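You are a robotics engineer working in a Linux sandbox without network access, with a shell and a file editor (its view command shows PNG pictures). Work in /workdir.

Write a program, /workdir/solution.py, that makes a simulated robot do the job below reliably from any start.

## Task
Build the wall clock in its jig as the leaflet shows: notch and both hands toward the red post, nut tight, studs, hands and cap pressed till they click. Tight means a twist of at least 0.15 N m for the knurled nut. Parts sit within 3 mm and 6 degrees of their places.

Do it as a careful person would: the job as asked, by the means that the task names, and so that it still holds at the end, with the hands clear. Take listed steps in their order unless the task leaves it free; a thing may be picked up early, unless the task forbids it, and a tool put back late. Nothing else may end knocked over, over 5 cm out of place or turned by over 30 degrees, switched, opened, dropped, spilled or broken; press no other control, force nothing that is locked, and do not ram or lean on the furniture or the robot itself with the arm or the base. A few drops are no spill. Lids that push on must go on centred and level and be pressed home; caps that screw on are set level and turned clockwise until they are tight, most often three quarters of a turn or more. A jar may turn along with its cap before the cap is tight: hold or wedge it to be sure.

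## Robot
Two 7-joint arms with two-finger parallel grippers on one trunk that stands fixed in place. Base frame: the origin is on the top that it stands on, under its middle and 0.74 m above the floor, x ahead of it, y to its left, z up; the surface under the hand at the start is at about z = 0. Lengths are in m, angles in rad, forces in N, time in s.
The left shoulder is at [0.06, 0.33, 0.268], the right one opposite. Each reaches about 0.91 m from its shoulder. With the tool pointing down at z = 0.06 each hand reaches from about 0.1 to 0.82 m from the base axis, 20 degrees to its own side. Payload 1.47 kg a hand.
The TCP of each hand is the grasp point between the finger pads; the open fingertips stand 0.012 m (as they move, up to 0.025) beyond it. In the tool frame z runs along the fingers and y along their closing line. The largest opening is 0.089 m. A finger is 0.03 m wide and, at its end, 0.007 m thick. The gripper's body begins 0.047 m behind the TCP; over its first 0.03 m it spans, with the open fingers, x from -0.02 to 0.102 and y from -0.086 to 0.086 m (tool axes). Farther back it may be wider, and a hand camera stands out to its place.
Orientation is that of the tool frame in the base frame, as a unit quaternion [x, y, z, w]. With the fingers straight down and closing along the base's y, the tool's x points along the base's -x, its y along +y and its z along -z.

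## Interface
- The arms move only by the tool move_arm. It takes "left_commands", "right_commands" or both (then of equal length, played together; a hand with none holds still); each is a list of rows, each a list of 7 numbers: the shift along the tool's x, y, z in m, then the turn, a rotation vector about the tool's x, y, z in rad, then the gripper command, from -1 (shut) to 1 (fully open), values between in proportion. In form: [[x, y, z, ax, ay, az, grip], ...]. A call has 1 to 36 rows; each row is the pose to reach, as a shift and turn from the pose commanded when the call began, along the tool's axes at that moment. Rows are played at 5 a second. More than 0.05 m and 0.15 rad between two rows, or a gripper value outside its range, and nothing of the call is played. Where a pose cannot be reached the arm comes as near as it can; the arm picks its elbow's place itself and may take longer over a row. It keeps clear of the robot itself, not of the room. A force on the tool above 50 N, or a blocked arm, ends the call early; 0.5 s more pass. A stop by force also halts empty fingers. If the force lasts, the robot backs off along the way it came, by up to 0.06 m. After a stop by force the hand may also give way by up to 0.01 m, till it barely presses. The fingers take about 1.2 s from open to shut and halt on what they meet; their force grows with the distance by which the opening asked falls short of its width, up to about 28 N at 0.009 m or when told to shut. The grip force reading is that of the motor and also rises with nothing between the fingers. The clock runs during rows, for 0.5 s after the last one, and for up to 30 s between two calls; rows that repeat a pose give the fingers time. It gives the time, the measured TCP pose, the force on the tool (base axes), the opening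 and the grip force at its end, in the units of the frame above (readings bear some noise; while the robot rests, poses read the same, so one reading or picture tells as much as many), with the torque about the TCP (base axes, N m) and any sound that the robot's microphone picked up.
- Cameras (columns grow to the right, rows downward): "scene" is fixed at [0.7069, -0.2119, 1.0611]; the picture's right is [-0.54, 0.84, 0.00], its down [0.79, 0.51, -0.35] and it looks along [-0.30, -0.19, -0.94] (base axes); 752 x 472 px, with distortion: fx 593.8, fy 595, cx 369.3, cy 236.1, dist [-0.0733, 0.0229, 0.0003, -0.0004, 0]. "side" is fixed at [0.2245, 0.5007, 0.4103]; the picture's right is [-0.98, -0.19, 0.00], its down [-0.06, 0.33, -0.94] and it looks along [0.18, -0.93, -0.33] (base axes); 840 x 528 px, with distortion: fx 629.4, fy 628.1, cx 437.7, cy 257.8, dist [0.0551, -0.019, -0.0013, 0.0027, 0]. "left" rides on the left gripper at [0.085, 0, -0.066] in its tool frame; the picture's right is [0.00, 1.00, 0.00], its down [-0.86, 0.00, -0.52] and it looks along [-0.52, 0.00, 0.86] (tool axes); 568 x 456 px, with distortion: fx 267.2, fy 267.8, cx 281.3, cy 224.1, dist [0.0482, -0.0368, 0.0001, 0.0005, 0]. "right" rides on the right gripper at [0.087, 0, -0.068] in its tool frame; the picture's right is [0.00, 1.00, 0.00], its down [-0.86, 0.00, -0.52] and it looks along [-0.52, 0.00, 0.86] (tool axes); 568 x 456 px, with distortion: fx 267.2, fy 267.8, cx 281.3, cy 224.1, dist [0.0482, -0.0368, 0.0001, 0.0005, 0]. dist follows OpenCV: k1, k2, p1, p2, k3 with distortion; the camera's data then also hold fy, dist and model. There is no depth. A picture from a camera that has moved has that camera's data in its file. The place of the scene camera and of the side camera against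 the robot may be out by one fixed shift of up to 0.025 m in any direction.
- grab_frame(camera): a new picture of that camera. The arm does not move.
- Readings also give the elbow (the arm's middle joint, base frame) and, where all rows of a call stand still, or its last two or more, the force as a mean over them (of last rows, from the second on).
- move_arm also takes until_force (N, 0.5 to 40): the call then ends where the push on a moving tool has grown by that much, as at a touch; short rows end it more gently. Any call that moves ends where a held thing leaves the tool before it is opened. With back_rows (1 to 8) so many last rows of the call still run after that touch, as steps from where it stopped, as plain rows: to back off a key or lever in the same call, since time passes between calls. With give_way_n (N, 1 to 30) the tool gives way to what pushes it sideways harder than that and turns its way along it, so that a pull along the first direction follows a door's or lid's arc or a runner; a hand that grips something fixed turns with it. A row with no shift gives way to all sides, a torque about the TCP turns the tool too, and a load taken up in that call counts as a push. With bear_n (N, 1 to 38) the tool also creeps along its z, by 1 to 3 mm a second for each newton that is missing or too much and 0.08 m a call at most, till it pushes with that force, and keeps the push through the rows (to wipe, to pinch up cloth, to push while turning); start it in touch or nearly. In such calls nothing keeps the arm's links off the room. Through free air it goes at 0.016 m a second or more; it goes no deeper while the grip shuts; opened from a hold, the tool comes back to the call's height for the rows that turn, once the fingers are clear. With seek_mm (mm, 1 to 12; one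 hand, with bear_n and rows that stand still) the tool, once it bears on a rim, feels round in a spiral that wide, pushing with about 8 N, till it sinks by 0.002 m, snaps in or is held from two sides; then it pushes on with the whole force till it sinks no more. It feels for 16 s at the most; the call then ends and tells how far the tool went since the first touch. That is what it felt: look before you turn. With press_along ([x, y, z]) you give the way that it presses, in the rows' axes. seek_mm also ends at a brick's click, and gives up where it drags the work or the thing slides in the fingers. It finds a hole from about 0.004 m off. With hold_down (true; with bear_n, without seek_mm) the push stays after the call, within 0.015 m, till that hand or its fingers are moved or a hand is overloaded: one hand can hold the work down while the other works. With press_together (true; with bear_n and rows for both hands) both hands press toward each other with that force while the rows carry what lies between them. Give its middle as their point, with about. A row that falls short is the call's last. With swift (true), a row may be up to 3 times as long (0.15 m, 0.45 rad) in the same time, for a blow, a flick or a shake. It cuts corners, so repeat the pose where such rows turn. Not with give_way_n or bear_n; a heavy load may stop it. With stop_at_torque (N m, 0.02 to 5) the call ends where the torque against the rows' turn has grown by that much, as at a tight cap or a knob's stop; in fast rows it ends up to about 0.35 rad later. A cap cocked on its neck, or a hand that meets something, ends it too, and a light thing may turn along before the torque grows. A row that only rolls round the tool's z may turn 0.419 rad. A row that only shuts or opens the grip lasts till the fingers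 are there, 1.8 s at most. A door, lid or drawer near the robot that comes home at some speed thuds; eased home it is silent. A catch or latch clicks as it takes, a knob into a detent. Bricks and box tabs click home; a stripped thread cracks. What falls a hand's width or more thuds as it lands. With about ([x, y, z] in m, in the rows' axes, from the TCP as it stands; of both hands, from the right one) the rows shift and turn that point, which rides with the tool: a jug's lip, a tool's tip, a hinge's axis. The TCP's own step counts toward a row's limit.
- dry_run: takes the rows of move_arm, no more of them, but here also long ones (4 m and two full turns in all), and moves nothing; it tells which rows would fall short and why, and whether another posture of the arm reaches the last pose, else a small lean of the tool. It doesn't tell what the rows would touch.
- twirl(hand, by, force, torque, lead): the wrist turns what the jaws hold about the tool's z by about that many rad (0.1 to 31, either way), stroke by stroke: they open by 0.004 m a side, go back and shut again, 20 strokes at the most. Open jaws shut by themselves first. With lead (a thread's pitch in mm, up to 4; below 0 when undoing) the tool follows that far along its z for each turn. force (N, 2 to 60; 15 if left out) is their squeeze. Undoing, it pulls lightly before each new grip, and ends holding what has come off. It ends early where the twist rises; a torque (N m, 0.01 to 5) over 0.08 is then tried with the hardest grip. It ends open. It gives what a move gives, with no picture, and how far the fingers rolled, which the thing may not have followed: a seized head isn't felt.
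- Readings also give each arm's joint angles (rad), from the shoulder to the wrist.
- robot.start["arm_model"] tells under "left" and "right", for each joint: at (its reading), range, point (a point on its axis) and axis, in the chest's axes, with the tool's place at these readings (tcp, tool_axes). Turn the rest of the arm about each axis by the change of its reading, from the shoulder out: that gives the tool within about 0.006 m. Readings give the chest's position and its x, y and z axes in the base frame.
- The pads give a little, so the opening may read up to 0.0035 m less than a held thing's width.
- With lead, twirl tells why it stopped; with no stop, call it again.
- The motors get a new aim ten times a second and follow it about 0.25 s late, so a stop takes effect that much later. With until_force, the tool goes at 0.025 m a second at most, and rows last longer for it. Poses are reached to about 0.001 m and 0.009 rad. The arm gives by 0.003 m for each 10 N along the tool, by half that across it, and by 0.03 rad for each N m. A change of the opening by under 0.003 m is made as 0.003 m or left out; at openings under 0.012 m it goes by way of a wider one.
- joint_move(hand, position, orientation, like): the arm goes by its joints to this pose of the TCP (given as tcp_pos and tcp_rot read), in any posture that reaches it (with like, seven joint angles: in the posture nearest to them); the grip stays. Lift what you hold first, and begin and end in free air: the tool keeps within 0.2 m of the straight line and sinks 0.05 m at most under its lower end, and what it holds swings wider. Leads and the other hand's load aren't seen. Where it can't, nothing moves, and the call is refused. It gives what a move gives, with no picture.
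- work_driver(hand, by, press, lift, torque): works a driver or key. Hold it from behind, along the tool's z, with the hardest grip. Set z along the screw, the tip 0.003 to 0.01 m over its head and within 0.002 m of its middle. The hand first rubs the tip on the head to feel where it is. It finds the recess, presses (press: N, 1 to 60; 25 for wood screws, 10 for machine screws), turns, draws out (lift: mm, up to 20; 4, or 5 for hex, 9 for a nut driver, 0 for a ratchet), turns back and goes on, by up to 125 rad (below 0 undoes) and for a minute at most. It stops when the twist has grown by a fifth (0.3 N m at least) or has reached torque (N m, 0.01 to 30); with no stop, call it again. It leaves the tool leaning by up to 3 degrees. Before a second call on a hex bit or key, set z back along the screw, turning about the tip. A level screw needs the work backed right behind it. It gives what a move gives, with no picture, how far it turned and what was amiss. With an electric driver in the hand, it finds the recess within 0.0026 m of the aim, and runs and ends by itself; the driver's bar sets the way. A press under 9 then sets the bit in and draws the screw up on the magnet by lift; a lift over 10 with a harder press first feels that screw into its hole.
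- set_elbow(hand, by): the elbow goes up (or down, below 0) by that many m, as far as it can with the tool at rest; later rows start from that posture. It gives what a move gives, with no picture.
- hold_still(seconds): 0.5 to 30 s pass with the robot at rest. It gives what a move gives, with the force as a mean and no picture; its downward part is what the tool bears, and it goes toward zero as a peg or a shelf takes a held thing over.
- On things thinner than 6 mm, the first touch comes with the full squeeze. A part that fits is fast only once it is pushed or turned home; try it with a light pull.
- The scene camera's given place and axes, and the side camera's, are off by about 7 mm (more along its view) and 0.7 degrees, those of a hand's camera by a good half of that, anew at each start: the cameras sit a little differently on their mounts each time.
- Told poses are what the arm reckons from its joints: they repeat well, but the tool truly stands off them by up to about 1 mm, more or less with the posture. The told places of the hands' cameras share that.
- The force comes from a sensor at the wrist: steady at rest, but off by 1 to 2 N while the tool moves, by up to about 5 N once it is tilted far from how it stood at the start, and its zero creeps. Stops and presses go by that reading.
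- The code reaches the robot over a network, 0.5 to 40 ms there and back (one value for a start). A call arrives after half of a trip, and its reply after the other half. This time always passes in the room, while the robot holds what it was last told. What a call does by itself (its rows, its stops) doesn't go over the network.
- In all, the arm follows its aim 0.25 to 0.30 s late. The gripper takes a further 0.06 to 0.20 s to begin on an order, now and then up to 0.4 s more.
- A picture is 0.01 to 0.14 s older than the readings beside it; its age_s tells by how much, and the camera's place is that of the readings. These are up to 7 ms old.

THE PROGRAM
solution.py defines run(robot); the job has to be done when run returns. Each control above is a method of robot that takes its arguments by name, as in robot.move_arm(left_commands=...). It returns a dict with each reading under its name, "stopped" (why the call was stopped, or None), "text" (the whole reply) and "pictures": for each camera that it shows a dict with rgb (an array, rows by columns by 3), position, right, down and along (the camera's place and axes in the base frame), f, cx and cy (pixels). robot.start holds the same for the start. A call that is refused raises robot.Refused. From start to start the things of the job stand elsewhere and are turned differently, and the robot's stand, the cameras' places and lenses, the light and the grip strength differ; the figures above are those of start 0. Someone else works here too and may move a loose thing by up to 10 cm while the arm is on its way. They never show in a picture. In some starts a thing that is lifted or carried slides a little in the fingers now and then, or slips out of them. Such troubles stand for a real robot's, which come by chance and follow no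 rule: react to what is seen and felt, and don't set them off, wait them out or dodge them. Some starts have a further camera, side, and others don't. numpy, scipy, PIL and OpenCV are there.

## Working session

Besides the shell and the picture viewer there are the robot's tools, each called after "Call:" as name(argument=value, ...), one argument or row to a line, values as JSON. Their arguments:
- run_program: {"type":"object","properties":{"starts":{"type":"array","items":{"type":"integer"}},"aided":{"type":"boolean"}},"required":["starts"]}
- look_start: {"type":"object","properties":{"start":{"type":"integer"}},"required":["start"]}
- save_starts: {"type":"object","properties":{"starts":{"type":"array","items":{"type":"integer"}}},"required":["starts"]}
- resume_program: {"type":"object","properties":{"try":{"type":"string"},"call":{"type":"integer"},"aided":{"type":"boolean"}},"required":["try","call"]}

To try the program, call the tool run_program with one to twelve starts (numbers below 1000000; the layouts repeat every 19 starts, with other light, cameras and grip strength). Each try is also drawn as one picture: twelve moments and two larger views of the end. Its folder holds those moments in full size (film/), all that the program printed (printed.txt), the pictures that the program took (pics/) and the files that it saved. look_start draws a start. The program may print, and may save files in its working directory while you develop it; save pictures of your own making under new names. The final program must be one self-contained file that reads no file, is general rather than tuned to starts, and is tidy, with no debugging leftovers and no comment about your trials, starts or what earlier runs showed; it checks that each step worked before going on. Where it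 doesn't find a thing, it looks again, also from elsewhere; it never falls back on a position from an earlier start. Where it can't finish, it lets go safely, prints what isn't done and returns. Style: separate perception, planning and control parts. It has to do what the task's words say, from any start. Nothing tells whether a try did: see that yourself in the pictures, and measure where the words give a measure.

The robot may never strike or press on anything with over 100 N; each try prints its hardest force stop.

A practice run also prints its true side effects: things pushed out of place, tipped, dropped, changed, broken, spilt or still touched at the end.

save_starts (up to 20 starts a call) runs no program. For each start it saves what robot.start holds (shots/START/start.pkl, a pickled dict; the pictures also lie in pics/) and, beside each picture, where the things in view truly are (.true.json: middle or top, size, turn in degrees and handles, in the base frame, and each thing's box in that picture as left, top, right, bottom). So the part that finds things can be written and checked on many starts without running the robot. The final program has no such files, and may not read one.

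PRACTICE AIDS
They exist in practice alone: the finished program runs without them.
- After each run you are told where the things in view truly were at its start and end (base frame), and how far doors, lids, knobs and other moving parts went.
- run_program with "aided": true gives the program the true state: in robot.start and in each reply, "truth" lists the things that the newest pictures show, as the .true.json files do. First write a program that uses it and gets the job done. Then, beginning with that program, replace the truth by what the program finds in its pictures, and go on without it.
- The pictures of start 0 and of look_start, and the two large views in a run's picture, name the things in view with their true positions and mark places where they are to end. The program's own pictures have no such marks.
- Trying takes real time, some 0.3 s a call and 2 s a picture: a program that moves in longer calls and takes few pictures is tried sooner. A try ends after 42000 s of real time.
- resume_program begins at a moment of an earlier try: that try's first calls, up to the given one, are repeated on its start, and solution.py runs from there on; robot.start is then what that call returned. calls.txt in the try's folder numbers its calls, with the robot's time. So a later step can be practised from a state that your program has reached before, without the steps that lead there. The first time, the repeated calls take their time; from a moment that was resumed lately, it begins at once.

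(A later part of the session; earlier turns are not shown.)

```bash
cd /workdir; cat src/45_rig.py src/47_scout.py; cat src/60_debug.py
```

```text
class Rig:
    """The working arm with its camera and its load, moving among the things on the bench."""

    SIGHTING_OFFSETS = [(-0.05, 0, 0), (-0.03, 0.04, 0), (-0.03, -0.04, 0), (0, 0.045, 0), (0, -0.045, 0), (0, 0, -0.01)]

    def __init__(self, arm, bench):
        self.arm, self.bench = arm, bench
        self.mount = np.eye(4)
        self.load = None
        self.dropped = None  # what has slipped out, and where
        self.snaps_at_take = 0
        self.misses = []  # the grasps in which the fingers have failed to get a thing

    @property
    def load_pose(self):
        return self.arm.pose @ self.load.held

    @property
    def has_taken(self):
        """Whether the last grasp has lifted its thing, even if that has since slipped out."""
        return self.load is not None or self.dropped is not None

    def balls(self, opening=None):
        balls = gripper_balls(self.arm.opening if opening is None else opening)
        return balls if self.load is None else np.r_[balls, self.load.balls()]

    def rate(self, chains, margin=0.004, opening=None, solids=None):
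        """For each chain of poses, the cost of passing it, and the postures along it."""
        solids = self.bench.obstacles() if solids is None else solids
        if not len(chains):
            return np.zeros(0), []
        rated = self.arm.planner.postures(chains, self.balls(opening), solids, self.arm.posture, margin, 0.1 if self.load else 0.03)
        return np.array([cost for cost, _ in rated]), [postures for _, postures in rated]

    def travel(self, posture, pose, roam):
        """Goes through free air to a pose, in this posture, and tells whether it got there."""
        arm = self.arm
        for _ in range(2):
            route = arm.planner.path(arm.posture, posture, self.balls(), self.bench.obstacles(), bool(self.load), roam)
            if route is None:
                log('no path', roam)  #DBG
                return False
            arrived = arm.follow(route, pose)
            self.check_load()
            if arm.reply["stopped"]:
                self.bench.surprises.append(Ball(arm.pose[:3, 3] + 0.05 * unit((pose - arm.pose)[:3, 3]), 0.03))
                raise Trouble("the arm ran into something")
            if arrived:
                return True
        return False

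    def go(self, chains, margin=0.004, bias=0.0, opening=None, solids=None, roam=True):
        """Goes to the start of the best chain of poses that the arm can pass, and tells which it is, or None.

        It makes a detour only if it can't get to any of the best in a plain way."""
        costs, postures = self.rate(chains, margin, opening, solids)
        best = list(np.argsort(costs + bias)[:min(4, np.isfinite(costs).sum())])
        for roaming, index in list(itertools.product(sorted({False, roam}), best)):
            if index in best and self.travel(postures[index][0], chains[index][0], roaming):
                if len(chains[index]) == 1 or self.arm.can_pass(chains[index][1:]):
                    return index
                best.remove(index)
        log('NO WAY', len(chains), np.isfinite(costs).sum())  #DBG
        return None

    def reach(self, chains, place_name, **options):
        index = self.go(chains, **options)
        if index is None:
            raise Trouble(f"the arm found no way to {place_name}")
        return index

    def withdraw(self, target, stride):
        """Goes straight to a pose in free air, even if the report of a lost load cuts the move short."""
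        if not self.arm.move(target, stride) and self.arm.lost_load:
            self.arm.move(target, stride)

    def rise(self, height):
        """Lifts the tool until the fingertips stand at least at this height."""
        missing = height - lowest_corner(self.arm.aim)
        if missing > 0.002:
            self.withdraw(shifted(self.arm.aim, missing * Z), 0.02)

    # Looking

    def view(self, name='v'):
        self.arm.wait(0.5)
        view = View(self.arm.picture(), self.mount, self.arm.pose, self.arm.opening)
        _snap(self, name)  #DBG
        return view

    def arm_solids(self):
        """The whole arm as it stands, for the pictures of a fixed camera."""
        centres, radii = self.arm.kinematics.balls(self.arm.posture, gripper_balls(self.arm.opening)[-23:])
        return self.arm.planner.own_base + self.bench.other_arm + [Ball(*ball) for ball in zip(centres[0], radii)]

    def screens(self, but=None):
        """What may hide a thing from the hand camera."""
        return self.bench.room()[1:4] + self.bench.things(but) + self.bench.other_arm + self.arm.planner.own_base

    def look_at(self, target, distance, azimuths=ALL_ROUND, elevations=(1.3,), name='v'):
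        """A view of a target from one of these directions, earlier elevations preferred, or None."""
        screens = [solid for solid in self.screens() if solid.distance(target) > 0.0045]
        for farther, lower in ((0.0, 0.0), (0.05, 0.2), (0.1, 0.2)):
            options = [(viewpoint(target, distance + farther, azimuth, elevation - lower), 0.4 * rank)
                       for rank, elevation in enumerate(elevations) for azimuth in azimuths]
            options = [option for option in options if not hidden(screens, place(option[0], CAMERA_PLACE), target[None], 0.004)[0]]
            if self.go([[pose] for pose, _ in options], 0.008, np.array([bias for _, bias in options])) is not None:
                return self.view(name)
        return None

    def look_twice(self, target, distance, elevations, name='v'):
        """Views of a target from two sides, as far as the arm gets there."""
        first = self.look_at(target, distance, ALL_ROUND, elevations, name)
        if first is None:
            return []
        second = self.look_at(target, distance, other_sides(first, target), elevations, name)
        return [first] if second is None else [first, second]

    # Taking and setting down

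    def approach(self, grasps, but, margin, bias=0.0):
        """Brings the open hand over the best of the grasps. Gives its index and two views of the part, or None."""
        solids = self.bench.obstacles(but)
        costs = np.array([grasp.cost + 3 * sum(map(grasp.likeness, self.misses)) for grasp in grasps]) + bias
        for opening in {grasp.width + grasp.gap for grasp in grasps}:
            group = [index for index, grasp in enumerate(grasps) if grasp.width + grasp.gap == opening]
            costs[group] += self.rate([grasps[index].chain() for index in group], margin, opening, solids)[0]
        for index in np.argsort(costs)[:min(3, np.isfinite(costs).sum())]:
            grasp = grasps[index]
            self.arm.set_opening(grasp.width + grasp.gap)
            chains = [[grasp.back(0.025 + 0.03 * share) @ make_pose(share * np.array(offset)) for share in (1, 0.8, 0.6, 0.4, 0.2)]
                      + grasp.chain() for offset in self.SIGHTING_OFFSETS]
            if self.go(chains, margin, 0.3 * np.arange(len(chains)), grasp.width + grasp.gap, solids) is not None:
                aside = self.view('aside')
                if not self.arm.move(grasp.back(0.025), until_force=6):
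                    raise Trouble("the hand met something on its way to a part")
                return index, [aside, self.view('hover')]
        return None

    def take(self, grasp, thing, pose, squeeze=0.0):
        """Lowers the hand into a grasp, shuts it to the opening `squeeze` and lifts the thing that lies at the pose."""
        arm, way, surface = self.arm, grasp.way, grasp.spare is not None
        self.misses.append(grasp)
        arm.settle(grasp.back(0.015), -0.005 * way, 0.0004)
        short = 0.015
        for _ in range(2):
            touched = arm.touch((short + 0.005 * surface) * way, 2.5 if surface else 4, 0.002)
            short = (grasp.tool[:3, 3] - arm.pose[:3, 3]) @ way
            if short < 0.0025:
                break
        log('  take: touched', touched, 'short', mm(short))  #DBG
        if short > 0.0025:
            arm.move(grasp.back(0.04))
            raise Trouble(f"the fingers met something above the {thing.name}")
        if surface and (grasp.spare or not touched):
            arm.shift(-(grasp.spare if touched else 0.005) * way)
        for _ in range(3):
            arm.set_opening(squeeze)
            if not arm.reply["stopped"]:
                break
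            arm.set_opening(grasp.width + grasp.gap)
        arm.wait(0.5)
        origin, caught = arm.pose, -0.0035 < arm.opening - grasp.width < 0.0025
        if caught:
            arm.lost_load = False
            self.misses.pop()
            self.load, self.snaps_at_take = Load(thing, squared(inverse(origin) @ pose), arm.opening, origin), arm.snaps
            log('  held', mm((inverse(origin) @ pose)[:3, 3]), mm(arm.opening))  #DBG
        else:
            arm.set_opening(grasp.width + grasp.gap)
        self.withdraw(grasp.back(0.035), 0.012)
        if not caught:
            raise Trouble(f"the fingers missed the {thing.name}")
        self.check_load()

    def check_load(self, look=False):
        """Raises Trouble if what the hand held has left it, or has turned in it.

        The opening tells little about the soft rubber washer, so that is looked for, on any doubt or on request."""
        arm, load = self.arm, self.load
        if load is None or not (look or arm.lost_load or arm.opening < load.width - 0.0017):
            return
        if not look:
            arm.wait(1.5)
        if load.thing is RUBBER and shows_rubber(self.view('held'), self.load_pose):
            arm.lost_load, load.width = False, arm.opening
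            return
        arm.lost_load = False
        if arm.opening > arm.asked_opening + 0.003:
            load.width = arm.opening
            raise Trouble(f"the {load.thing.name} turned in the fingers")
        self.dropped, self.load = (load.thing, self.load_pose[:3, 3]), None
        raise Trouble(f"the {load.thing.name} slipped out of the fingers")

    def release(self, gap=0.008):
        width, self.load = self.load.width, None
        self.arm.set_opening(width + gap)
        self.arm.lost_load = False

    def set_down(self, tools, solids=None, bias=0.0):
        """Puts the load down with the tool at the best of these poses, and tells where it then lies."""
        chains = [[tool @ make_pose(-0.04 * Z), shifted(tool, 0.006 * Z)] for tool in tools]
        tool = tools[self.reach(chains, "a place to set its load down", margin=0.0, bias=bias, solids=solids)]
        self.arm.move(shifted(tool, 0.008 * Z), until_force=5)
        self.arm.touch(-0.011 * Z, 2.5)
        self.check_load()
        pose = self.load_pose
        self.release()
        self.arm.move(self.arm.aim @ make_pose(-0.04 * Z))
        return pose

    # Fitting

    def insert(self, seat, search, start, force=2.5, doubt=None, tries=9):
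        """Lowers the load from the height `start` to its seat, trying offsets until it has passed all barriers.

        With `doubt` the tool feels round for the hole, unless the load is through by that much already."""
        arm, offset = self.arm, np.zeros(3)
        for _ in range(tries):
            above = seat @ flat_pose(*offset, start - seat[2, 3])
            arm.settle(above @ inverse(self.load.held), 0.004 * Z, about=self.load.held[:3, 3])
            self.check_load()
            landed = inverse(seat) @ self.load_pose
            for _ in range(3):
                touched = arm.touch((seat[2, 3] - 0.002 - self.load_pose[2, 3]) * Z, force)
                height = self.load_pose[2, 3]
                if not touched or search.explains(height) or (search.is_through(height) and height < seat[2, 3] + 0.008):
                    break
            log('  insert', self.load.thing.name, 'offset', mm(landed[:2, 3]), round(np.degrees(yaw_of(landed)), 2), 'stop', mm(height), touched)  #DBG
            if doubt and not search.is_through(height + doubt):
                arm.seek()
                log('  seek', mm((inverse(seat) @ self.load_pose)[:2, 3]), mm(self.load_pose[2, 3]))  #DBG
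            self.check_load()
            if search.is_through(self.load_pose[2, 3]) and np.linalg.norm((self.load_pose - seat)[:2, 3]) < 0.0065:
                return
            if 'peek' in _LOG: _LOG['peek']('stopped')  #DBG
            offset = search.stopped((*landed[:2, 3], yaw_of(landed)), height)
            arm.shift((start - self.load_pose[2, 3]) * Z, stride=0.005)
        raise Trouble(f"the {self.load.thing.name} did not go on")

    def press_home(self, tools, opening, point, share):
        """Presses with the fingertips, which touch at each of these tool poses.

        The push acts on the line that lies by `share` of the way from the tool's axis to the point.
        Tells whether the fingers met anything."""
        arm, snaps = self.arm, self.arm.snaps
        arm.set_opening(opening)
        nearest = min(tools, key=lambda tool: np.linalg.norm(turn_of(inverse(tool) @ arm.aim)))
        step = inverse(nearest) @ arm.aim
        if np.linalg.norm(step[:2, 3]) > 0.005 or np.linalg.norm(turn_of(step)) > 0.3:
            chains = [[shifted(tool, 0.035 * Z), shifted(tool, 0.016 * Z)] for tool in tools]
            nearest = tools[self.reach(chains, "a part that is to be pressed", margin=0.001)]
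        arm.settle(shifted(nearest, 0.014 * Z), 0.005 * Z, 0.0004)
        unloaded = arm.wrench
        for _ in range(2):
            touched = arm.touch((nearest[2, 3] - 0.004 - arm.aim[2, 3]) * Z, 2.5)
            if not touched or arm.pose[2, 3] < nearest[2, 3] + 0.003:
                break
        log('  press from', mm(arm.pose[:3, 3] - nearest[:3, 3]), touched)  #DBG
        if touched:
            arm.press(unloaded, 0.006, share * place(inverse(nearest), point)[1])
        arm.move(shifted(nearest, 0.03 * Z))
        return touched or arm.snaps > snaps


class Scout:
    """Takes the hand camera where it is needed to find and measure things, and enters them on the bench's map."""

    def __init__(self, rig):
        self.rig, self.bench = rig, rig.bench
        self.missing = [STUD_BODY] * 4 + [NUT_BODY, CAP_BODY]  # loose parts that have yet to be found
        self.scene_mount, self.scene_quality = None, 0.45

    def calibrate(self):
        """Measures the jig and, with it, how the hand camera sits on its mount. Gives the views that it took."""
        rig, bench, views = self.rig, self.bench, []
        overview = rig.look_at(place(bench.jig, (0.02, 0, 0.11)), 0.24, elevations=(1.4, 1.2), name='over')
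        if overview is not None:
            turns = np.radians(np.arange(-15, 16, 1.5))
            bench.jig = search([overview], JIG_MARKS, (-0.07, -0.07), (0.07, 0.07), turns, bench.jig, 0.003)[0][1]
        first = yaw_of(rig.arm.pose)
        for quarter in range(4):
            azimuths = first + quarter * np.pi / 2 + np.array([0.0, -0.3, 0.3])
            target = place(bench.jig, (0.012, 0.012, 0.068)) + (0.045 - 0.03 * quarter) * heading(azimuths[0] + np.pi / 2)
< truncated lines 285-363 >
...nverse(bench.jig) @ face)), support)  #DBG
        if support > 0.55:
            bench.face = face
            bench.stand = face[:2, 3] if bench.stand is None else bench.stand

    def enter_items(self, views, grid):
        items = find_items(views, grid, self.rig.screens(), self.missing, self.bench.loose)
        for item in items:
            self.bench.loose.append(item)
            self.missing.remove(item.body)
        log('missing', [body.name for body in self.missing])  #DBG
        return items

    def enter_part(self, views, grid, part):
        """Looks closely at the spots at which the views may show a flat part."""
        bench = self.bench
        solids = self.rig.screens(bench.board) + [item.ball for item in bench.loose]
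        for guess in match_part(views, grid, solids, part)[:3]:
            middle = place(guess, part.middle)
            views, corner = self.rig.look_twice(middle, 0.17, (1.25, 1.05), name='stray'), place(inverse(bench.jig), middle)[:2] - 0.06
            closer = match_part(views, bench.surface(0.001, corner, corner + 0.12, middle[2] < POST_TOP), solids, part)
            if len(views) < 2 or not closer:
                continue
            pose, support = locate_part(views, closer[0], self.rig.screens(), part)
            in_sight = np.mean([view.sees(place(pose, part.corners), self.rig.screens()) for view in views])
            log('stray', part.name, mm(place(inverse(bench.jig), pose[:3, 3])), pose[:3, 2], support, in_sight, mm(bench.gap_under(part, pose)))  #DBG
            _tell(self.rig, part, pose)  #DBG
            if support > 0.6 and in_sight > 0.5 and abs(bench.gap_under(part, pose)) < 0.004:
                bench.waiting[part] = bench.resting(part, pose)
                return

    def look_for(self, thing, near=None):
        """Searches for a loose or a flat part, first round the point where it was last seen and then everywhere."""
        areas = [(Bench.AREA_LOW, Bench.AREA_HIGH, sweep) for sweep in range(3)]
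        if near is not None:
            middle = place(inverse(self.bench.jig), near)[:2]
            areas = [(middle - 0.135, middle + 0.135, sweep) for sweep in range(3)] + areas
        count = self.missing.count(thing)
        for low, high, sweep in areas:
            views, grid = self.survey((), low, high, sweep), self.bench.surface(0.002, low, high, sweep == 2)
            if isinstance(thing, Body):
                for item in self.enter_items(views, grid):
                    self.confirm(item)
            else:
                self.enter_part(views, grid, thing)
            if self.missing.count(thing) < count or thing in self.bench.waiting:
                return
        raise Trouble(f"a {thing.name} was not found")

    def track(self, part):
        """Finds a flat part that is not where it was: the whole board may have been moved, or the part alone."""
        bench = self.bench
        last, middle = bench.waiting[part][:3, 3], place(inverse(bench.jig), bench.board[:3, 3])[:2]
        self.enter_board(self.survey((), middle - 0.19, middle + 0.19), middle - 0.12, middle + 0.12)
        if np.linalg.norm(bench.waiting[part][:3, 3] - last) < 0.003:
            del bench.waiting[part]
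            self.look_for(part, last)

    def confirm(self, item):
        """Measures a loose part from close by and tells whether it is there; if not, it counts as missing."""
        views = self.rig.look_twice(item.centre, 0.15, (1.1, 1.35, 0.8), name='inspect')
        if not views:
            return True
        level, solids = self.bench.level_under(item), self.rig.screens() + self.bench.neighbours(item)
        pose, mismatch = locate_body(views, item.body, item.centre, level, solids, item.pose)
        if item.body is CAP_BODY and abs(pose[2, 2]) < 0.7:  # its hole shows only from the end
            azimuths = np.arctan2(pose[1, 2], pose[0, 2]) + np.add.outer((0, np.pi), (0, -0.3, 0.3)).ravel()
            views += filter(None, [self.rig.look_at(item.centre, 0.15, azimuths, (0.8,), name='inspect')])
            pose, mismatch = locate_cap(views, item.centre, level, solids)
        log('inspect', item.body.name, len(views), mm(place(pose, item.body.middle) - item.centre), pose[:3, 2], mismatch)  #DBG
        _tell(self.rig, item.body, pose)  #DBG
        if mismatch < MISMATCH_LIMIT:
            item.pose = pose
        else:
            self.bench.loose.remove(item)
            self.missing.append(item.body)
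        return mismatch < MISMATCH_LIMIT

    def measure_face(self):
        """Measures the face on its stand from close by; if it is not where it was, searches for it."""
        bench = self.bench
        for sweep in range(3):
            views = self.rig.look_twice(bench.face[:3, 3] + 0.006 * Z, 0.21, (1.3, 1.1), name='face')
            solids = self.rig.screens(bench.face)
            disc, _ = best_fit(views, disc_outline(), [bench.face], (0.01, 0.01, 0.001, 1e-6, 1e-6, 1e-6), solids)
            face, support = fit_face(views, turn_to_notch(views, disc, solids), solids)
            log('face', mm(place(inverse(bench.jig), face[:3, 3])), np.degrees(turn_of(inverse(bench.jig) @ face)), support)  #DBG
            _tell(self.rig, 'face', face)  #DBG
            if support > 0.6:
                bench.face = flat_pose(*face[:2, 3], yaw_of(face), face[2, 3])
                return
            self.enter_face(self.survey(sweep=sweep))
        raise Trouble("the clock face was not found on its stand")

    def measure_dial(self, views):
        """Measures the face in the jig and tells the share of its edges that was found."""
        bench = self.bench
        guess = shifted(bench.face_seat, FACE_THICKNESS * Z) if bench.dial is None else bench.dial
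        solids = bench.fittings + jig_solids(bench.jig)[3:5] + ([Ball(self.rig.load_pose[:3, 3], 0.013)] if self.rig.load else [])
        dial, support = fit_face(views, guess, solids, (0.002, 0.002, 0.002, 0.005, 0.005, 0.01), 4)
        log('dial', mm(place(inverse(bench.jig), dial[:3, 3])), np.degrees(turn_of(inverse(bench.jig) @ dial)), support)  #DBG
        return dial, support

    def sight_shaft(self, stack):
        """Measures the shaft, on which the parts stand as high as `stack`, and gives the views that it took."""
        bench = self.bench
        views = self.rig.look_twice(bench.shaft[:3, 3] + (SHAFT_TIP + 0.003) * Z, 0.135, (1.0, 1.2, 0.85), name='shaft')
        if stack < SHAFT_TIP - 0.008:
            shaft, support = locate_shaft(views, bench.shaft, stack, [])
            log('shaft', mm(place(inverse(bench.jig), shaft[:3, 3])), support, len(views))  #DBG
            if support > 0.5 and len(views) == 2 and np.linalg.norm((shaft - bench.jig)[:2, 3]) < 0.003:
                bench.shaft = flat_pose(*shaft[:2, 3], yaw_of(bench.jig))
        return views

    def measure_seated(self, part):
        """How a part on the shaft lies relative to its seat, and the share of its edges that was found."""
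        views, seat = self.sight_shaft(part.seat + part.height + 0.001), self.bench.seat(part)
        pose, support = locate_seated(views, seat, jig_solids(self.bench.shaft)[3:4], part)
        log('seated', part.name, mm(place(inverse(seat), pose[:3, 3])), np.degrees(turn_of(inverse(seat) @ pose)), support)  #DBG
        _tell(self.rig, part, seat)  #DBG
        return inverse(seat) @ pose, support

    def align_scene_camera(self):
        """Corrects the fixed camera's place by the jig, if it now sees the jig better than before."""
        view, jig = View(self.rig.arm.picture("scene")), self.bench.jig
        _snap(self.rig, 'scene')  #DBG
        solids = jig_solids(jig) + self.rig.arm_solids()
        seen, support = fit_outline([view], jig_outline(), jig, solids, (0.02, 0.02, 0.015, 1e-6, 1e-6, 0.015), 24)
        quality = support * np.mean(view.sees(place(jig, ring(0.06, POST_TOP)), self.rig.arm_solids()))
        log('scene', mm((seen - jig)[:3, 3]), np.degrees(yaw_of(inverse(jig) @ seen)), support, quality)  #DBG
        if quality > self.scene_quality:
            self.scene_mount, self.scene_quality = inverse(view.told) @ jig @ inverse(seen) @ view.told, quality

    def sight_held_face(self):
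        """Corrects the face's pose in the fingers if the fixed camera shows that it has slid."""
        rig = self.rig
        if self.scene_mount is None:
            return
        rig.arm.wait(0.5)
        view, expected = View(rig.arm.picture("scene"), self.scene_mount), rig.load_pose @ make_pose(FACE_THICKNESS * Z)
        _snap(self.rig, 'heldface')  #DBG
        face, support = fit_face([view], expected, rig.arm_solids(), (0.005, 0.005, 1e-6, 1e-6, 1e-6, 0.05), 6)
        slide = inverse(expected) @ face
        log('held face', mm(slide[:3, 3]), np.degrees(yaw_of(slide)), support, 'at', mm(place(inverse(self.bench.jig), face[:3, 3])))  #DBG
        _tell(self.rig, 'face', expected)  #DBG
        if support > 0.6 and np.linalg.norm(slide[:2, 3]) + 0.1 * abs(yaw_of(slide)) > 0.002:
            rig.load.held = rig.load.held @ slide

    def sight_held_hand(self):
        """Corrects the turn of a clock hand in the fingers, and tells whether its blade showed clearly."""
        rig, view = self.rig, self.rig.view('held')
        part, expected, spreads = rig.load.thing, rig.load_pose, (0.002, 0.0005, 0.001, 0.01, 0.03, 0.03)
        fits = [fit_outline([view], part_outline(part), expected @ flat_pose(0, 0, turn), (), spreads, 3, margin=0.0)
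                for turn in np.radians(np.arange(-15, 16, 3))]
        pose, support = max(fits, key=lambda fit: fit[1])
        log('in hand', part.name, np.degrees(turn_of(inverse(expected) @ pose)), np.round([fit[1] for fit in fits], 2))  #DBG
        _tell(rig, part, expected)  #DBG
        clear = support > max(0.6, min(fit[1] for fit in fits) + 0.15)
        if clear:
            rig.load.held = rig.load.held @ flat_pose(0, 0, yaw_of(inverse(expected) @ pose))
        return clear

    def sees_stud(self, index):
        """Whether a stud stands in this hole; where one view leaves doubt, it looks again from another side."""
        head, pose = Body("head", STUD_BODY.pieces[:1]), shifted(self.bench.hole(index), 0.001 * Z)
        azimuths, seen = ALL_ROUND, False
        for _ in range(3):
            view = self.rig.look_at(place(pose, head.middle), 0.14, azimuths, (1.1, 1.3), name='stud')
            if view is None:
                break
            patch = Patch(view, head, place(pose, head.middle), [])
            if patch.usable:
                fitted, mismatch = fit_body([patch], head, pose, (0.0003, 0.0003, 0.0005, 0.02, 0.02))
                log('stud', index, mm((fitted - pose)[:3, 3]), mismatch)  #DBG
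                _tell(self.rig, STUD_BODY, pose)  #DBG
                if mismatch < 0.15 and patch.yellowness > 0.55 and np.linalg.norm((fitted - pose)[:3, 3]) < 0.0035:
                    return True
                seen = True
            azimuths = other_sides(view, pose[:3, 3])
        return not seen
def _snap(rig, name):  #DBG
    a = rig.arm; r = a.grabbed; cam = next(iter(r['pictures'])); _LOG['truth'] = r.get('truth')  #DBG
    ld = rig.load  #DBG
    pickle.dump({'pic': dict(r['pictures'][cam]), 'tool': a.pose if cam == a.side else None, 'tool_': a.pose, 'w': a.opening, 'truth': r.get('truth'), 'q': a.posture, 'mount': rig.mount if cam == a.side else np.eye(4), 'jig': rig.bench.jig, 'shaft': rig.bench.shaft, 'load': ld and (ld.thing.name, ld.held)}, open('%04d_%s.pkl' % (_LOG['calls'], name), 'wb'))  #DBG
_NAMES = {'hanger': ('steel hanger', (.021, 0, .001)), 'rubber washer': ('rubber washer', (0, 0, .0015)), 'brass washer': ('brass washer', (0, 0, .001)), 'nut': ('knurled nut', (0, 0, .0045)), 'hour hand': ('short hour hand', (.018, 0, .0035)), 'minute hand': ('long minute hand', (.028, 0, .0035)), 'cap': ('white cap', (0, 0, .0055)), 'stud': ('hour stud', (0, 0, .002)), 'face': ('poured clock face', (0, 0, -.003)), 'clock face': ('poured clock face', (0, 0, .003))}  #DBG
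def _tell(rig, thing, pose):  #DBG
    name, off = _NAMES[getattr(thing, 'name', thing)]; c = place(pose, off)  #DBG
    ts = [t for t in _LOG.get('truth') or [] if t['name'] == name]  #DBG
    if not ts: return log('    TRUTH', name, 'not shown') if _LOG.get('truth') is not None else None  #DBG
    t = min(ts, key=lambda t: np.linalg.norm(t['centre'] - c)); d = np.array(t['centre']) - c  #DBG
    log('    TRUTH', name, 'minus expected: tool', mm(d @ rig.arm.pose[:3, :3]).round(1), 'jig', mm(d @ rig.bench.jig[:3, :3]).round(1), 'yaw', round(np.degrees(wrap(np.radians(t['yaw'] + 90) - yaw_of(pose)))), 'tilt', t['tilt'], round(np.degrees(np.arccos(np.clip(pose[2, 2], -1, 1)))), t['foot_top_z'])  #DBG
def _watch_over(job):  #DBG
    def hook(a):  #DBG
        if a is not job.arm: return  #DBG
        c, r = a.kinematics.balls(a.posture, np.zeros((0, 4))); b = job.bench; s = b.room() + b.things()  #DBG
        g = np.array([x.distance(c[0]) - r for x in s]); i, j = np.unravel_index(g.argmin(), g.shape)  #DBG
        if g.min() < 0.004: log('LINK CLOSE', mm(g.min()), 'solid', i, 'ball', j, a.posture)  #DBG
    def peek(name):  #DBG
        job.arm.picture('scene' if job.rig.load and job.rig.load.thing is FACE else None); _snap(job.rig, name)  #DBG
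        if job.rig.load: _tell(job.rig, job.rig.load.thing, job.rig.load_pose)  #DBG
    _LOG['hook'] = hook; _LOG['peek'] = peek  #DBG
def _save(job, number, name):  #DBG
    log('STEP', number, name)  #DBG
    names = {id(v): k for k, v in globals().items() if isinstance(v, (Part, Body)) or (isinstance(v, type) and v.__module__ == Job.__module__)}  #DBG
    names[id(job.robot)] = 'robot'  #DBG
    class P(pickle.Pickler):  #DBG
        def persistent_id(s, o): return names.get(id(o))  #DBG
    if job.arm is None: return  #DBG
    reply = job.arm.reply; job.arm.grabbed = None; job.arm.reply = {k: v for k, v in reply.items() if k != 'pictures'}  #DBG
    with open('state_%02d.pk' % number, 'wb') as f: P(f).dump((job, number, _LOG['calls']))  #DBG
def _restore(robot, path):  #DBG
    class U(pickle.Unpickler):  #DBG
        def persistent_load(s, k): return robot if k == 'robot' else globals()[k]  #DBG
    job, _LOG['from'], _LOG['calls'] = U(open(path, 'rb')).load(); _watch_over(job); job.arm.kinematics.__dict__.pop('link_balls', None); job.arm.planner = Planner(job.arm.kinematics); job.bench.__dict__.setdefault('surprises', [])  #DBG
    job.__dict__.setdefault('due', None); job.__dict__.setdefault('faults', []); job.rig.__dict__.setdefault('misses', [])  #DBG
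    return job  #DBG
def run(robot):  #DBG
    _watch(6000)  #DBG
    try:  #DBG
        job = _restore(robot, RESUME) if 'RESUME' in globals() else Job(robot)  #DBG
        for shortfall in job.build(): print('Not done:', shortfall); log('NOT DONE', shortfall)  #DBG
        log('END'); job.arm.picture('scene'); _snap(job.rig, 'end')  #DBG
    except BaseException: log(traceback.format_exc()); print('EXC')  #DBG
```

```bash
cd /workdir; sed -n 1,330p src/50_job.py
```

```text
# ======================================================================================================================
# The job
# ======================================================================================================================

def find_jig(arms, pictures):
    """A first guess at the jig's pose. Where it doesn't show, the hands go up, turn and look again."""
    for attempt in range(5):
        found = []
        for camera, picture in pictures.items():
            view = View(picture, tool=arms[camera].pose if camera in arms else None)
            score, pose = search([view], JIG_MARKS, (-0.1, -0.85), (0.9, 0.85), np.arange(36) * np.pi / 18)[0]
            found.append((score + 0.2 * (camera in arms and score > 0.6), pose, view))
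        score, pose, view = max(found, key=lambda result: result[0])
        log('jig', score, pose[:2, 3], np.degrees(yaw_of(pose)))  #DBG
        if score > 0.6:
            return search([view], JIG_MARKS, (-0.02, -0.02), (0.02, 0.02), np.radians(np.arange(-9, 10)), pose, 0.002)[0][1]
        for arm in arms.values():
            outward = np.sign(arm.kinematics.shoulder[1])
            arm.move(turned(shifted(arm.aim, 0.03 * Z), arm.aim[:3, 3], 0.6 * outward * Z), until_force=8)
            arm.wait()
        pictures = {camera: arms["left"].picture(camera) for camera in pictures}
    raise Trouble("the jig was not found")


def park(idle, working, bench):
    """Takes the idle arm out of the way and enters it on the bench's map."""
    shoulder = idle.kinematics.shoulder
    centres, radii = working.kinematics.balls(working.posture, gripper_balls(FULL_OPENING)[-12:])
    bench.other_arm = [Ball(centre, radius + 0.02) for centre, radius in zip(centres[0], radii)]
    bench.other_arm.append(Box.spanning(bench.jig, (0.41, -2, 0), (1, 2, 2)))  # the jig's turn is not yet well known
    poses = [hand_down(shoulder * (1, 1, 0) + 0.21 * heading(yaw) + 0.55 * Z, yaw + np.pi + turn)
             for yaw in np.radians(np.arange(-90, 91, 10)) for turn in (-0.8, 0.0, 0.8)]
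    gaps = np.array([np.linalg.norm(pose[:3, 3] - place(bench.jig, (0, -0.25, 0.3))) for pose in poses])
    Rig(idle, bench).go([[pose] for pose in poses], 0.02, 3 * np.maximum(0.65 - gaps, 0))
    centres, radii = idle.kinematics.balls(idle.posture, np.array([(0, 0, z, 0.11) for z in (-0.05, -0.15, -0.25)]))
    bench.other_arm = [Ball(*ball) for ball in zip(centres[0], radii)] + [Column(shoulder, 0.1, 0, 0.37)]
    working.reply = idle.reply


class Job:
    """The steps of the leaflet. Each raises Trouble if it has not worked, and may then be tried again."""

    HOVER = SHAFT_TIP + 0.022  # height of a part's underside while it is lined up with the shaft
    TIGHT = 0.22  # N m
    ATTEMPTS = 6

    def __init__(self, robot):
        self.robot = robot
        self.arm = self.bench = self.rig = self.scout = None
        self.due = None  # the part that is on its way to the shaft
        self.entry = None  # the hole into which the level hand has last set a stud
        self.faults = []

    def steps(self):
        return [("finding the jig and the parts", self.get_bearings),
                ("making room", self.make_room),
                ("measuring the shaft", lambda: self.scout.sight_shaft(MOVEMENT_TOP + 0.003)),
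                ("the hanger", lambda: self.mount_flat(HANGER)),
                ("the rubber washer", lambda: self.mount_flat(RUBBER)),
                ("the clock face", self.mount_face),
                ("the brass washer", lambda: self.mount_flat(BRASS)),
                ("putting the nut on", lambda: self.lay_on(NUT)),
                ("tightening the nut", self.tighten_nut),
                *[(f"hour stud {number}", partial(self.mount_stud, number)) for number in range(1, 5)],
                ("the hour hand", lambda: self.mount_hand(HOUR)),
                ("the minute hand", lambda: self.mount_hand(MINUTE)),
                ("the cap", self.mount_cap)]

    # Preparing

    def get_bearings(self):
        """Finds the jig, picks the arm that works, calibrates its camera and finds the other things."""
        if self.arm is None:
            arms = {side: Arm(self.robot, side) for side in ("left", "right")}
            self.bench = bench = Bench(find_jig(arms, self.robot.start["pictures"]))
            self.arm, idle = sorted(arms.values(), key=lambda arm: np.linalg.norm(arm.kinematics.shoulder - bench.jig[:3, 3]))
            self.rig = Rig(self.arm, bench)
            self.scout = Scout(self.rig)
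            _watch_over(self)  #DBG
            park(idle, self.arm, bench)
            self.arm.set_opening(0.03)
        self.scout.take_stock(self.scout.calibrate())

    def make_room(self):
        """Moves the loose parts away that the hand would run into, or that the mounted face would cover."""
        bench = self.bench
        pinch = self.choose_pinch()
        passes = [(tool, Pinch.OPENING) for tool in pinch.chain(bench.face, bench.face_seat)]
        passes += [(grasp.tool, grasp.width + grasp.gap) for part, pose in bench.waiting.items()
                   for grasp in part_grasps(part, pose, bench.things(part))[:2]]
        bench.reserve(passes)
        tries = {}
        for _ in range(30):
            items = [item for item in bench.loose if bench.in_the_way(item) and tries.get(item, 0) < 6]
            if not items:
                return
            item = min(items, key=lambda item: tries.get(item, 0))
            tries[item] = tries.get(item, 0) + 1
            try:
                if self.still_there(item) and bench.in_the_way(item):
                    self.lay_aside(item)
            except Trouble as trouble:
                log('TROUBLE making room', trouble)  #DBG
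                self.recover()

    def choose_pinch(self):
        """The best way to take the face to the jig. If there is none, the face is first turned on its stand."""
        rig, bench = self.rig, self.bench

        def rate(chains):
            return rig.rate(chains, 0.002, Pinch.OPENING, bench.room() + bench.things(bench.face) + bench.other_arm)[0]

        pinches = [Pinch(angle, side) for angle in np.radians(np.arange(20, 341, 5)) for side in (1, -1)]
        pinches = [pinches[index] for index in np.flatnonzero(np.isfinite(rate([pinch.ending(bench.face_seat) for pinch in pinches])))]
        for _ in range(4):
            self.scout.measure_face()
            chains = [pinch.chain(bench.face, bench.face_seat) for pinch in pinches]
            costs = rate(chains)
            if np.isfinite(costs).any():
                costs += [2.0 * bench.crowding(chain, Pinch.OPENING) for chain in chains]
                log('pinch', np.degrees(pinches[np.argmin(costs)].angle), pinches[np.argmin(costs)].side, np.sort(costs)[:5])  #DBG
                return pinches[np.argmin(costs)]
            turns = np.radians([20, -20, 30, -30, 40, -40, 55, -55, 75, -75, 110, -110, 150, -150])
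            counts = np.array([np.isfinite(rate([pinch.chain(bench.face @ flat_pose(0, 0, turn), bench.face_seat)
                                                 for pinch in pinches])).sum() for turn in turns])
            log('turn', counts)  #DBG
            if not counts.any():
                break
            self.turn_face([np.clip(turns[index], -1, 1) for index in np.argsort(np.abs(turns) - counts) if counts[index]])
        raise Trouble("the arm cannot take the face by its rim")

    def turn_face(self, angles):
        """Turns the face on its stand, with a finger in its notch, by one of these angles; earlier ones are preferred."""
        arm, face = self.arm, self.bench.face
        arm.set_opening(0.05)
        ways = list(itertools.product(angles, (1, -1), (0, np.pi), (0.0, 0.3, -0.3)))
        chains = [[notch_hook(face, share * angle, height, *way) for share, height in ((0, 0.02), (0.5, 0.007), (1, 0.007))]
                  for angle, *way in ways]
        bias = np.array([0.3 * angles.index(angle) + 8 * abs(lean) for angle, _, _, lean in ways])
        angle, *way = ways[self.rig.reach(chains, "the notch of the face", margin=0.002, bias=bias)]
        arm.move(notch_hook(face, 0, 0.004, *way), until_force=5)
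        if arm.move(notch_hook(face, 0, -0.007, *way), stride=0.002, until_force=3):
            arm.play([notch_hook(face, share * angle, -0.007, *way) for share in np.linspace(0, 1, 18)[1:]])
        arm.shift(0.035 * Z)

    # Loose parts

    def still_there(self, item):
        """Measures a loose part; if it has gone, finds it again and tells that it had."""
        if self.scout.confirm(item):
            return True
        self.scout.look_for(item.body, item.centre)
        return False

    def take_item(self, item, grasps, margin, bias=0.0):
        """Takes a loose part in the best of the grasps and tells whether the arm could reach any."""
        rig, bench = self.rig, self.bench
        approached = rig.approach(grasps, item, margin, bias)
        if approached is None:
            return False
        index, views = approached
        pose, mismatch = relocate_item(views, item, rig.screens() + bench.neighbours(item)) or (item.pose, 0.0)
        log('relocate', mm((pose - item.pose)[:3, 3]), np.degrees(turn_of(pose @ inverse(item.pose))), mismatch)  #DBG
        _tell(rig, item.body, pose)  #DBG
        if mismatch > 1.5 * MISMATCH_LIMIT:
            raise Trouble(f"the {item.body.name} has moved")
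        try:
            rig.take(grasps[index].following(item.pose, pose), item.body, pose)
        finally:
            if rig.has_taken:
                bench.loose.remove(item)
        return True

    def lay_aside(self, item):
        """Puts a loose part down at an open spot, in the way in which it has to be taken to be mounted."""
        rig, bench = self.rig, self.bench
        solids = bench.obstacles(item) + self.arm.planner.no_hand_zone
        grasps = [grasp for gap in (0.008, 0.004, 0.002) for grasp in shifting_grasps(item, bench.level_under(item), gap, solids)]
        if not self.take_item(item, grasps, 0.0, 0.6 * righting_costs(grasps, item.body, item.pose)):
            raise Trouble(f"the fingers cannot get at a {item.body.name}")
        self.put_away()

    def put_away(self):
        """Sets what the hand holds down at an open spot, turned toward the way in which it can be mounted."""
        rig, bench, thing, held = self.rig, self.bench, self.rig.load.thing, self.rig.load.held
        rig.rise(0.06)
        spots = bench.free_spots(rig.load_pose[:3, 3], self.arm.kinematics.shoulder)[:40:4]
        ways = setting_down(thing, held)
        options = [(flat_pose(*spot[:2], yaw) @ tool, rank + 0.1 * order) for order, spot in enumerate(spots) for yaw in ALL_ROUND[::2]
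                   for rank, (_, tool) in enumerate(ways)]
        tools, bias = map(np.array, zip(*options))
        if isinstance(thing, Body):
            later = rig.rate([regrasp(thing, tool @ held).chain() for tool in tools], 0.0, thing.width + 0.011)[0]
            bench.loose.append(Item(thing, rig.set_down(tools, bias=np.minimum(later, 12) + bias)))
        else:
            pose = rig.set_down(tools, bias=bias)
            rig.rise(0.06)
            self.scout.look_for(thing, pose[:3, 3])

    def fetch(self, body):
        """Gets a loose part into the hand, in a grasp in which it can be mounted."""
        bench = self.bench
        for _ in range(5):
            if not any(item.body is body for item in bench.loose):
                self.scout.look_for(body)
            item = max((item for item in bench.loose if item.body is body), key=bench.readiness)
            item.attempts += 1
            if not self.still_there(item):
                continue
            if self.take_item(item, mounting_grasps(item, bench.level_under(item)), 0.002):
                self.rig.rise(0.06)
                return
            self.lay_aside(item)
        raise Trouble(f"no {body.name} could be taken")

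    # Parts that go on the shaft

    def take_part(self, part):
        """Gets a flat part into the hand, and tells whether it can be mounted in that grasp."""
        rig, bench = self.rig, self.bench
        if part not in bench.waiting:
            self.scout.look_for(part)
        guess = bench.waiting[part]
        astray = bool(np.abs(guess - bench.board @ flat_pose(*part.slot, RIDGE_TOP))[:3, 3].max() > 0.003)
        grasps = part_grasps(part, guess, bench.obstacles(part), astray)
        later = np.array([min(rig.rate(self.shaft_chains(part, inverse(grasp.tool) @ guess)[::3], 0.0, grasp.width)[0]) for grasp in grasps])
        costs = np.minimum(later, 20 + righting_costs(grasps, part, guess) if astray else np.inf)
        approached = rig.approach(grasps, part, -0.001, costs)
        if approached is None:
            if astray:
                del bench.waiting[part]
            raise Trouble(f"the arm found no way to the {part.name}")
        index, views = approached
        spreads = (0.003, 0.003, 0.001, 1e-6, 1e-6, 0.04 if part.blade else 1e-6)
        pose, support = fit_outline(views, part_outline(part, guess[2, 2] < 0), guess, (), spreads, 7)
        log('part', part.name, mm(place(inverse(guess), pose[:3, 3])), np.degrees(yaw_of(inverse(guess) @ pose)), support, 'lean', np.degrees(np.arccos(-grasps[index].tool[2, 2])), 'cost', grasps[index].cost, later[index])  #DBG
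        _tell(rig, part, pose)  #DBG
        if support < (0.4 if astray else 0.5):
            rig.rise(guess[2, 3] + 0.08)
            self.scout.track(part)
            raise Trouble(f"the {part.name} has moved")
        if bench.dial is None:
            self.scout.align_scene_camera()
        try:
            rig.take(grasps[index].following(guess, pose), part, pose, squeeze=0.0185 if part is RUBBER else 0.0)
        finally:
            if rig.has_taken:
                del bench.waiting[part]
        rig.rise(max(0.07, guess[2, 3] + 0.045))
        return np.isfinite(later[index])

    def shaft_chains(self, part, held):
        """The ways for the tool to bring a part, held like this, down over the shaft."""
        return [[self.bench.shaft @ flat_pose(0, 0, turn, z) @ inverse(held) for z in (self.HOVER, SHAFT_TIP + 0.008)]
                for turn in ([0.0] if part.blade else ALL_ROUND)]

    def thread(self, part):
        """Lowers the part in the hand over the shaft, and gives the wrist's reading from before it touched."""
        rig, bench = self.rig, self.bench
        turn = ALL_ROUND[rig.reach(self.shaft_chains(part, rig.load.held), "the shaft", margin=0.002)]
        rig.check_load(look=part is RUBBER)
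        search = HoleSearch(shaft_barriers(part.hole, part.seat), (0.0005, 0.0005, 0.0), 0.0012 if part is CAP else 0.0025)
        self.arm.wait(0.5)
        unloaded = self.arm.wrench
        rig.insert(bench.shaft @ flat_pose(0, 0, turn, part.seat), search, SHAFT_TIP + 0.003, doubt=0.0013 * (part is not HANGER))
        return unloaded

    def aim_hand(self):
        """Turns the clock hand in the fingers about the shaft until it is seen to point straight; tells whether it does."""
        rig, arm = self.rig, self.arm
        for _ in range(3):
            if not self.scout.sight_held_hand():
                return False
            skew = yaw_of(inverse(self.bench.shaft) @ rig.load_pose)
            if abs(skew) < np.radians(1.5):
                return True
            arm.move(turned(arm.aim, rig.load_pose[:3, 3], -skew * Z), swing=0.04, rest=1)
        return False

    def lay_on(self, part):
        """Brings a part onto the shaft, unless it is there already."""
        self.due = part
        if part not in self.bench.stack:
            if part in BODIES:
                self.fetch(BODIES[part])
            elif not self.take_part(part):
                self.put_away()
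                raise Trouble(f"the {part.name} had to be turned first")
            unloaded = self.thread(part)
            if part in (HOUR, MINUTE) and self.aim_hand():
                self.arm.press(unloaded, 0.0035)
            self.rig.release(0.012 if part is NUT else 0.006)
            self.bench.stack.append(part)

    def check_on_shaft(self, part):
        """Makes sure by sight that a part lies on its seat, and tells by how much it is turned there."""
        self.rig.rise(SHAFT_TIP + 0.015)
        error, support = self.scout.measure_seated(part)
        seen = support > 0.3 and np.linalg.norm(error[:2, 3]) < 0.006
        if not seen and not self.has_clicked:
            self.write_off(part)
        return yaw_of(error) if seen else 0.0

    def write_off(self, part):
        """A part that is not on the shaft after all has to be searched for."""
        self.bench.stack.remove(part)
        self.rig.dropped = BODIES.get(part, part), self.bench.shaft[:3, 3]
        raise Trouble(f"the {part.name} does not lie on its seat")

    def mount_flat(self, part):
        self.lay_on(part)
        if abs(self.straighten(part, np.radians(2.5))) > SKEW_LIMIT:
            raise Trouble(f"the {part.name} does not point to the red post")

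    def straighten(self, part, wanted):
        """Turns a part that lies loose on the shaft toward the red post, and tells by how much it is still off."""
        for _ in range(3):
            error = self.check_on_shaft(part)
            if abs(error) < wanted:
                return error
            self.turn_on_shaft(part, error)
        return self.check_on_shaft(part)

    def turn_on_shaft(self, part, error):
        """Takes hold of a part that lies askew on its seat, and turns it straight."""
        rig, arm, seat = self.rig, self.arm, self.bench.seat(part)
        hub = make_pose((part.grips[0], 0, max(part.tips, 0.0) + 0.002))
        ways = [[seat @ flat_pose(0, 0, turn) @ hub @ fingers_at(np.zeros(3), yaw) for turn in (error, 0.0)] for yaw in (0, np.pi)]
```

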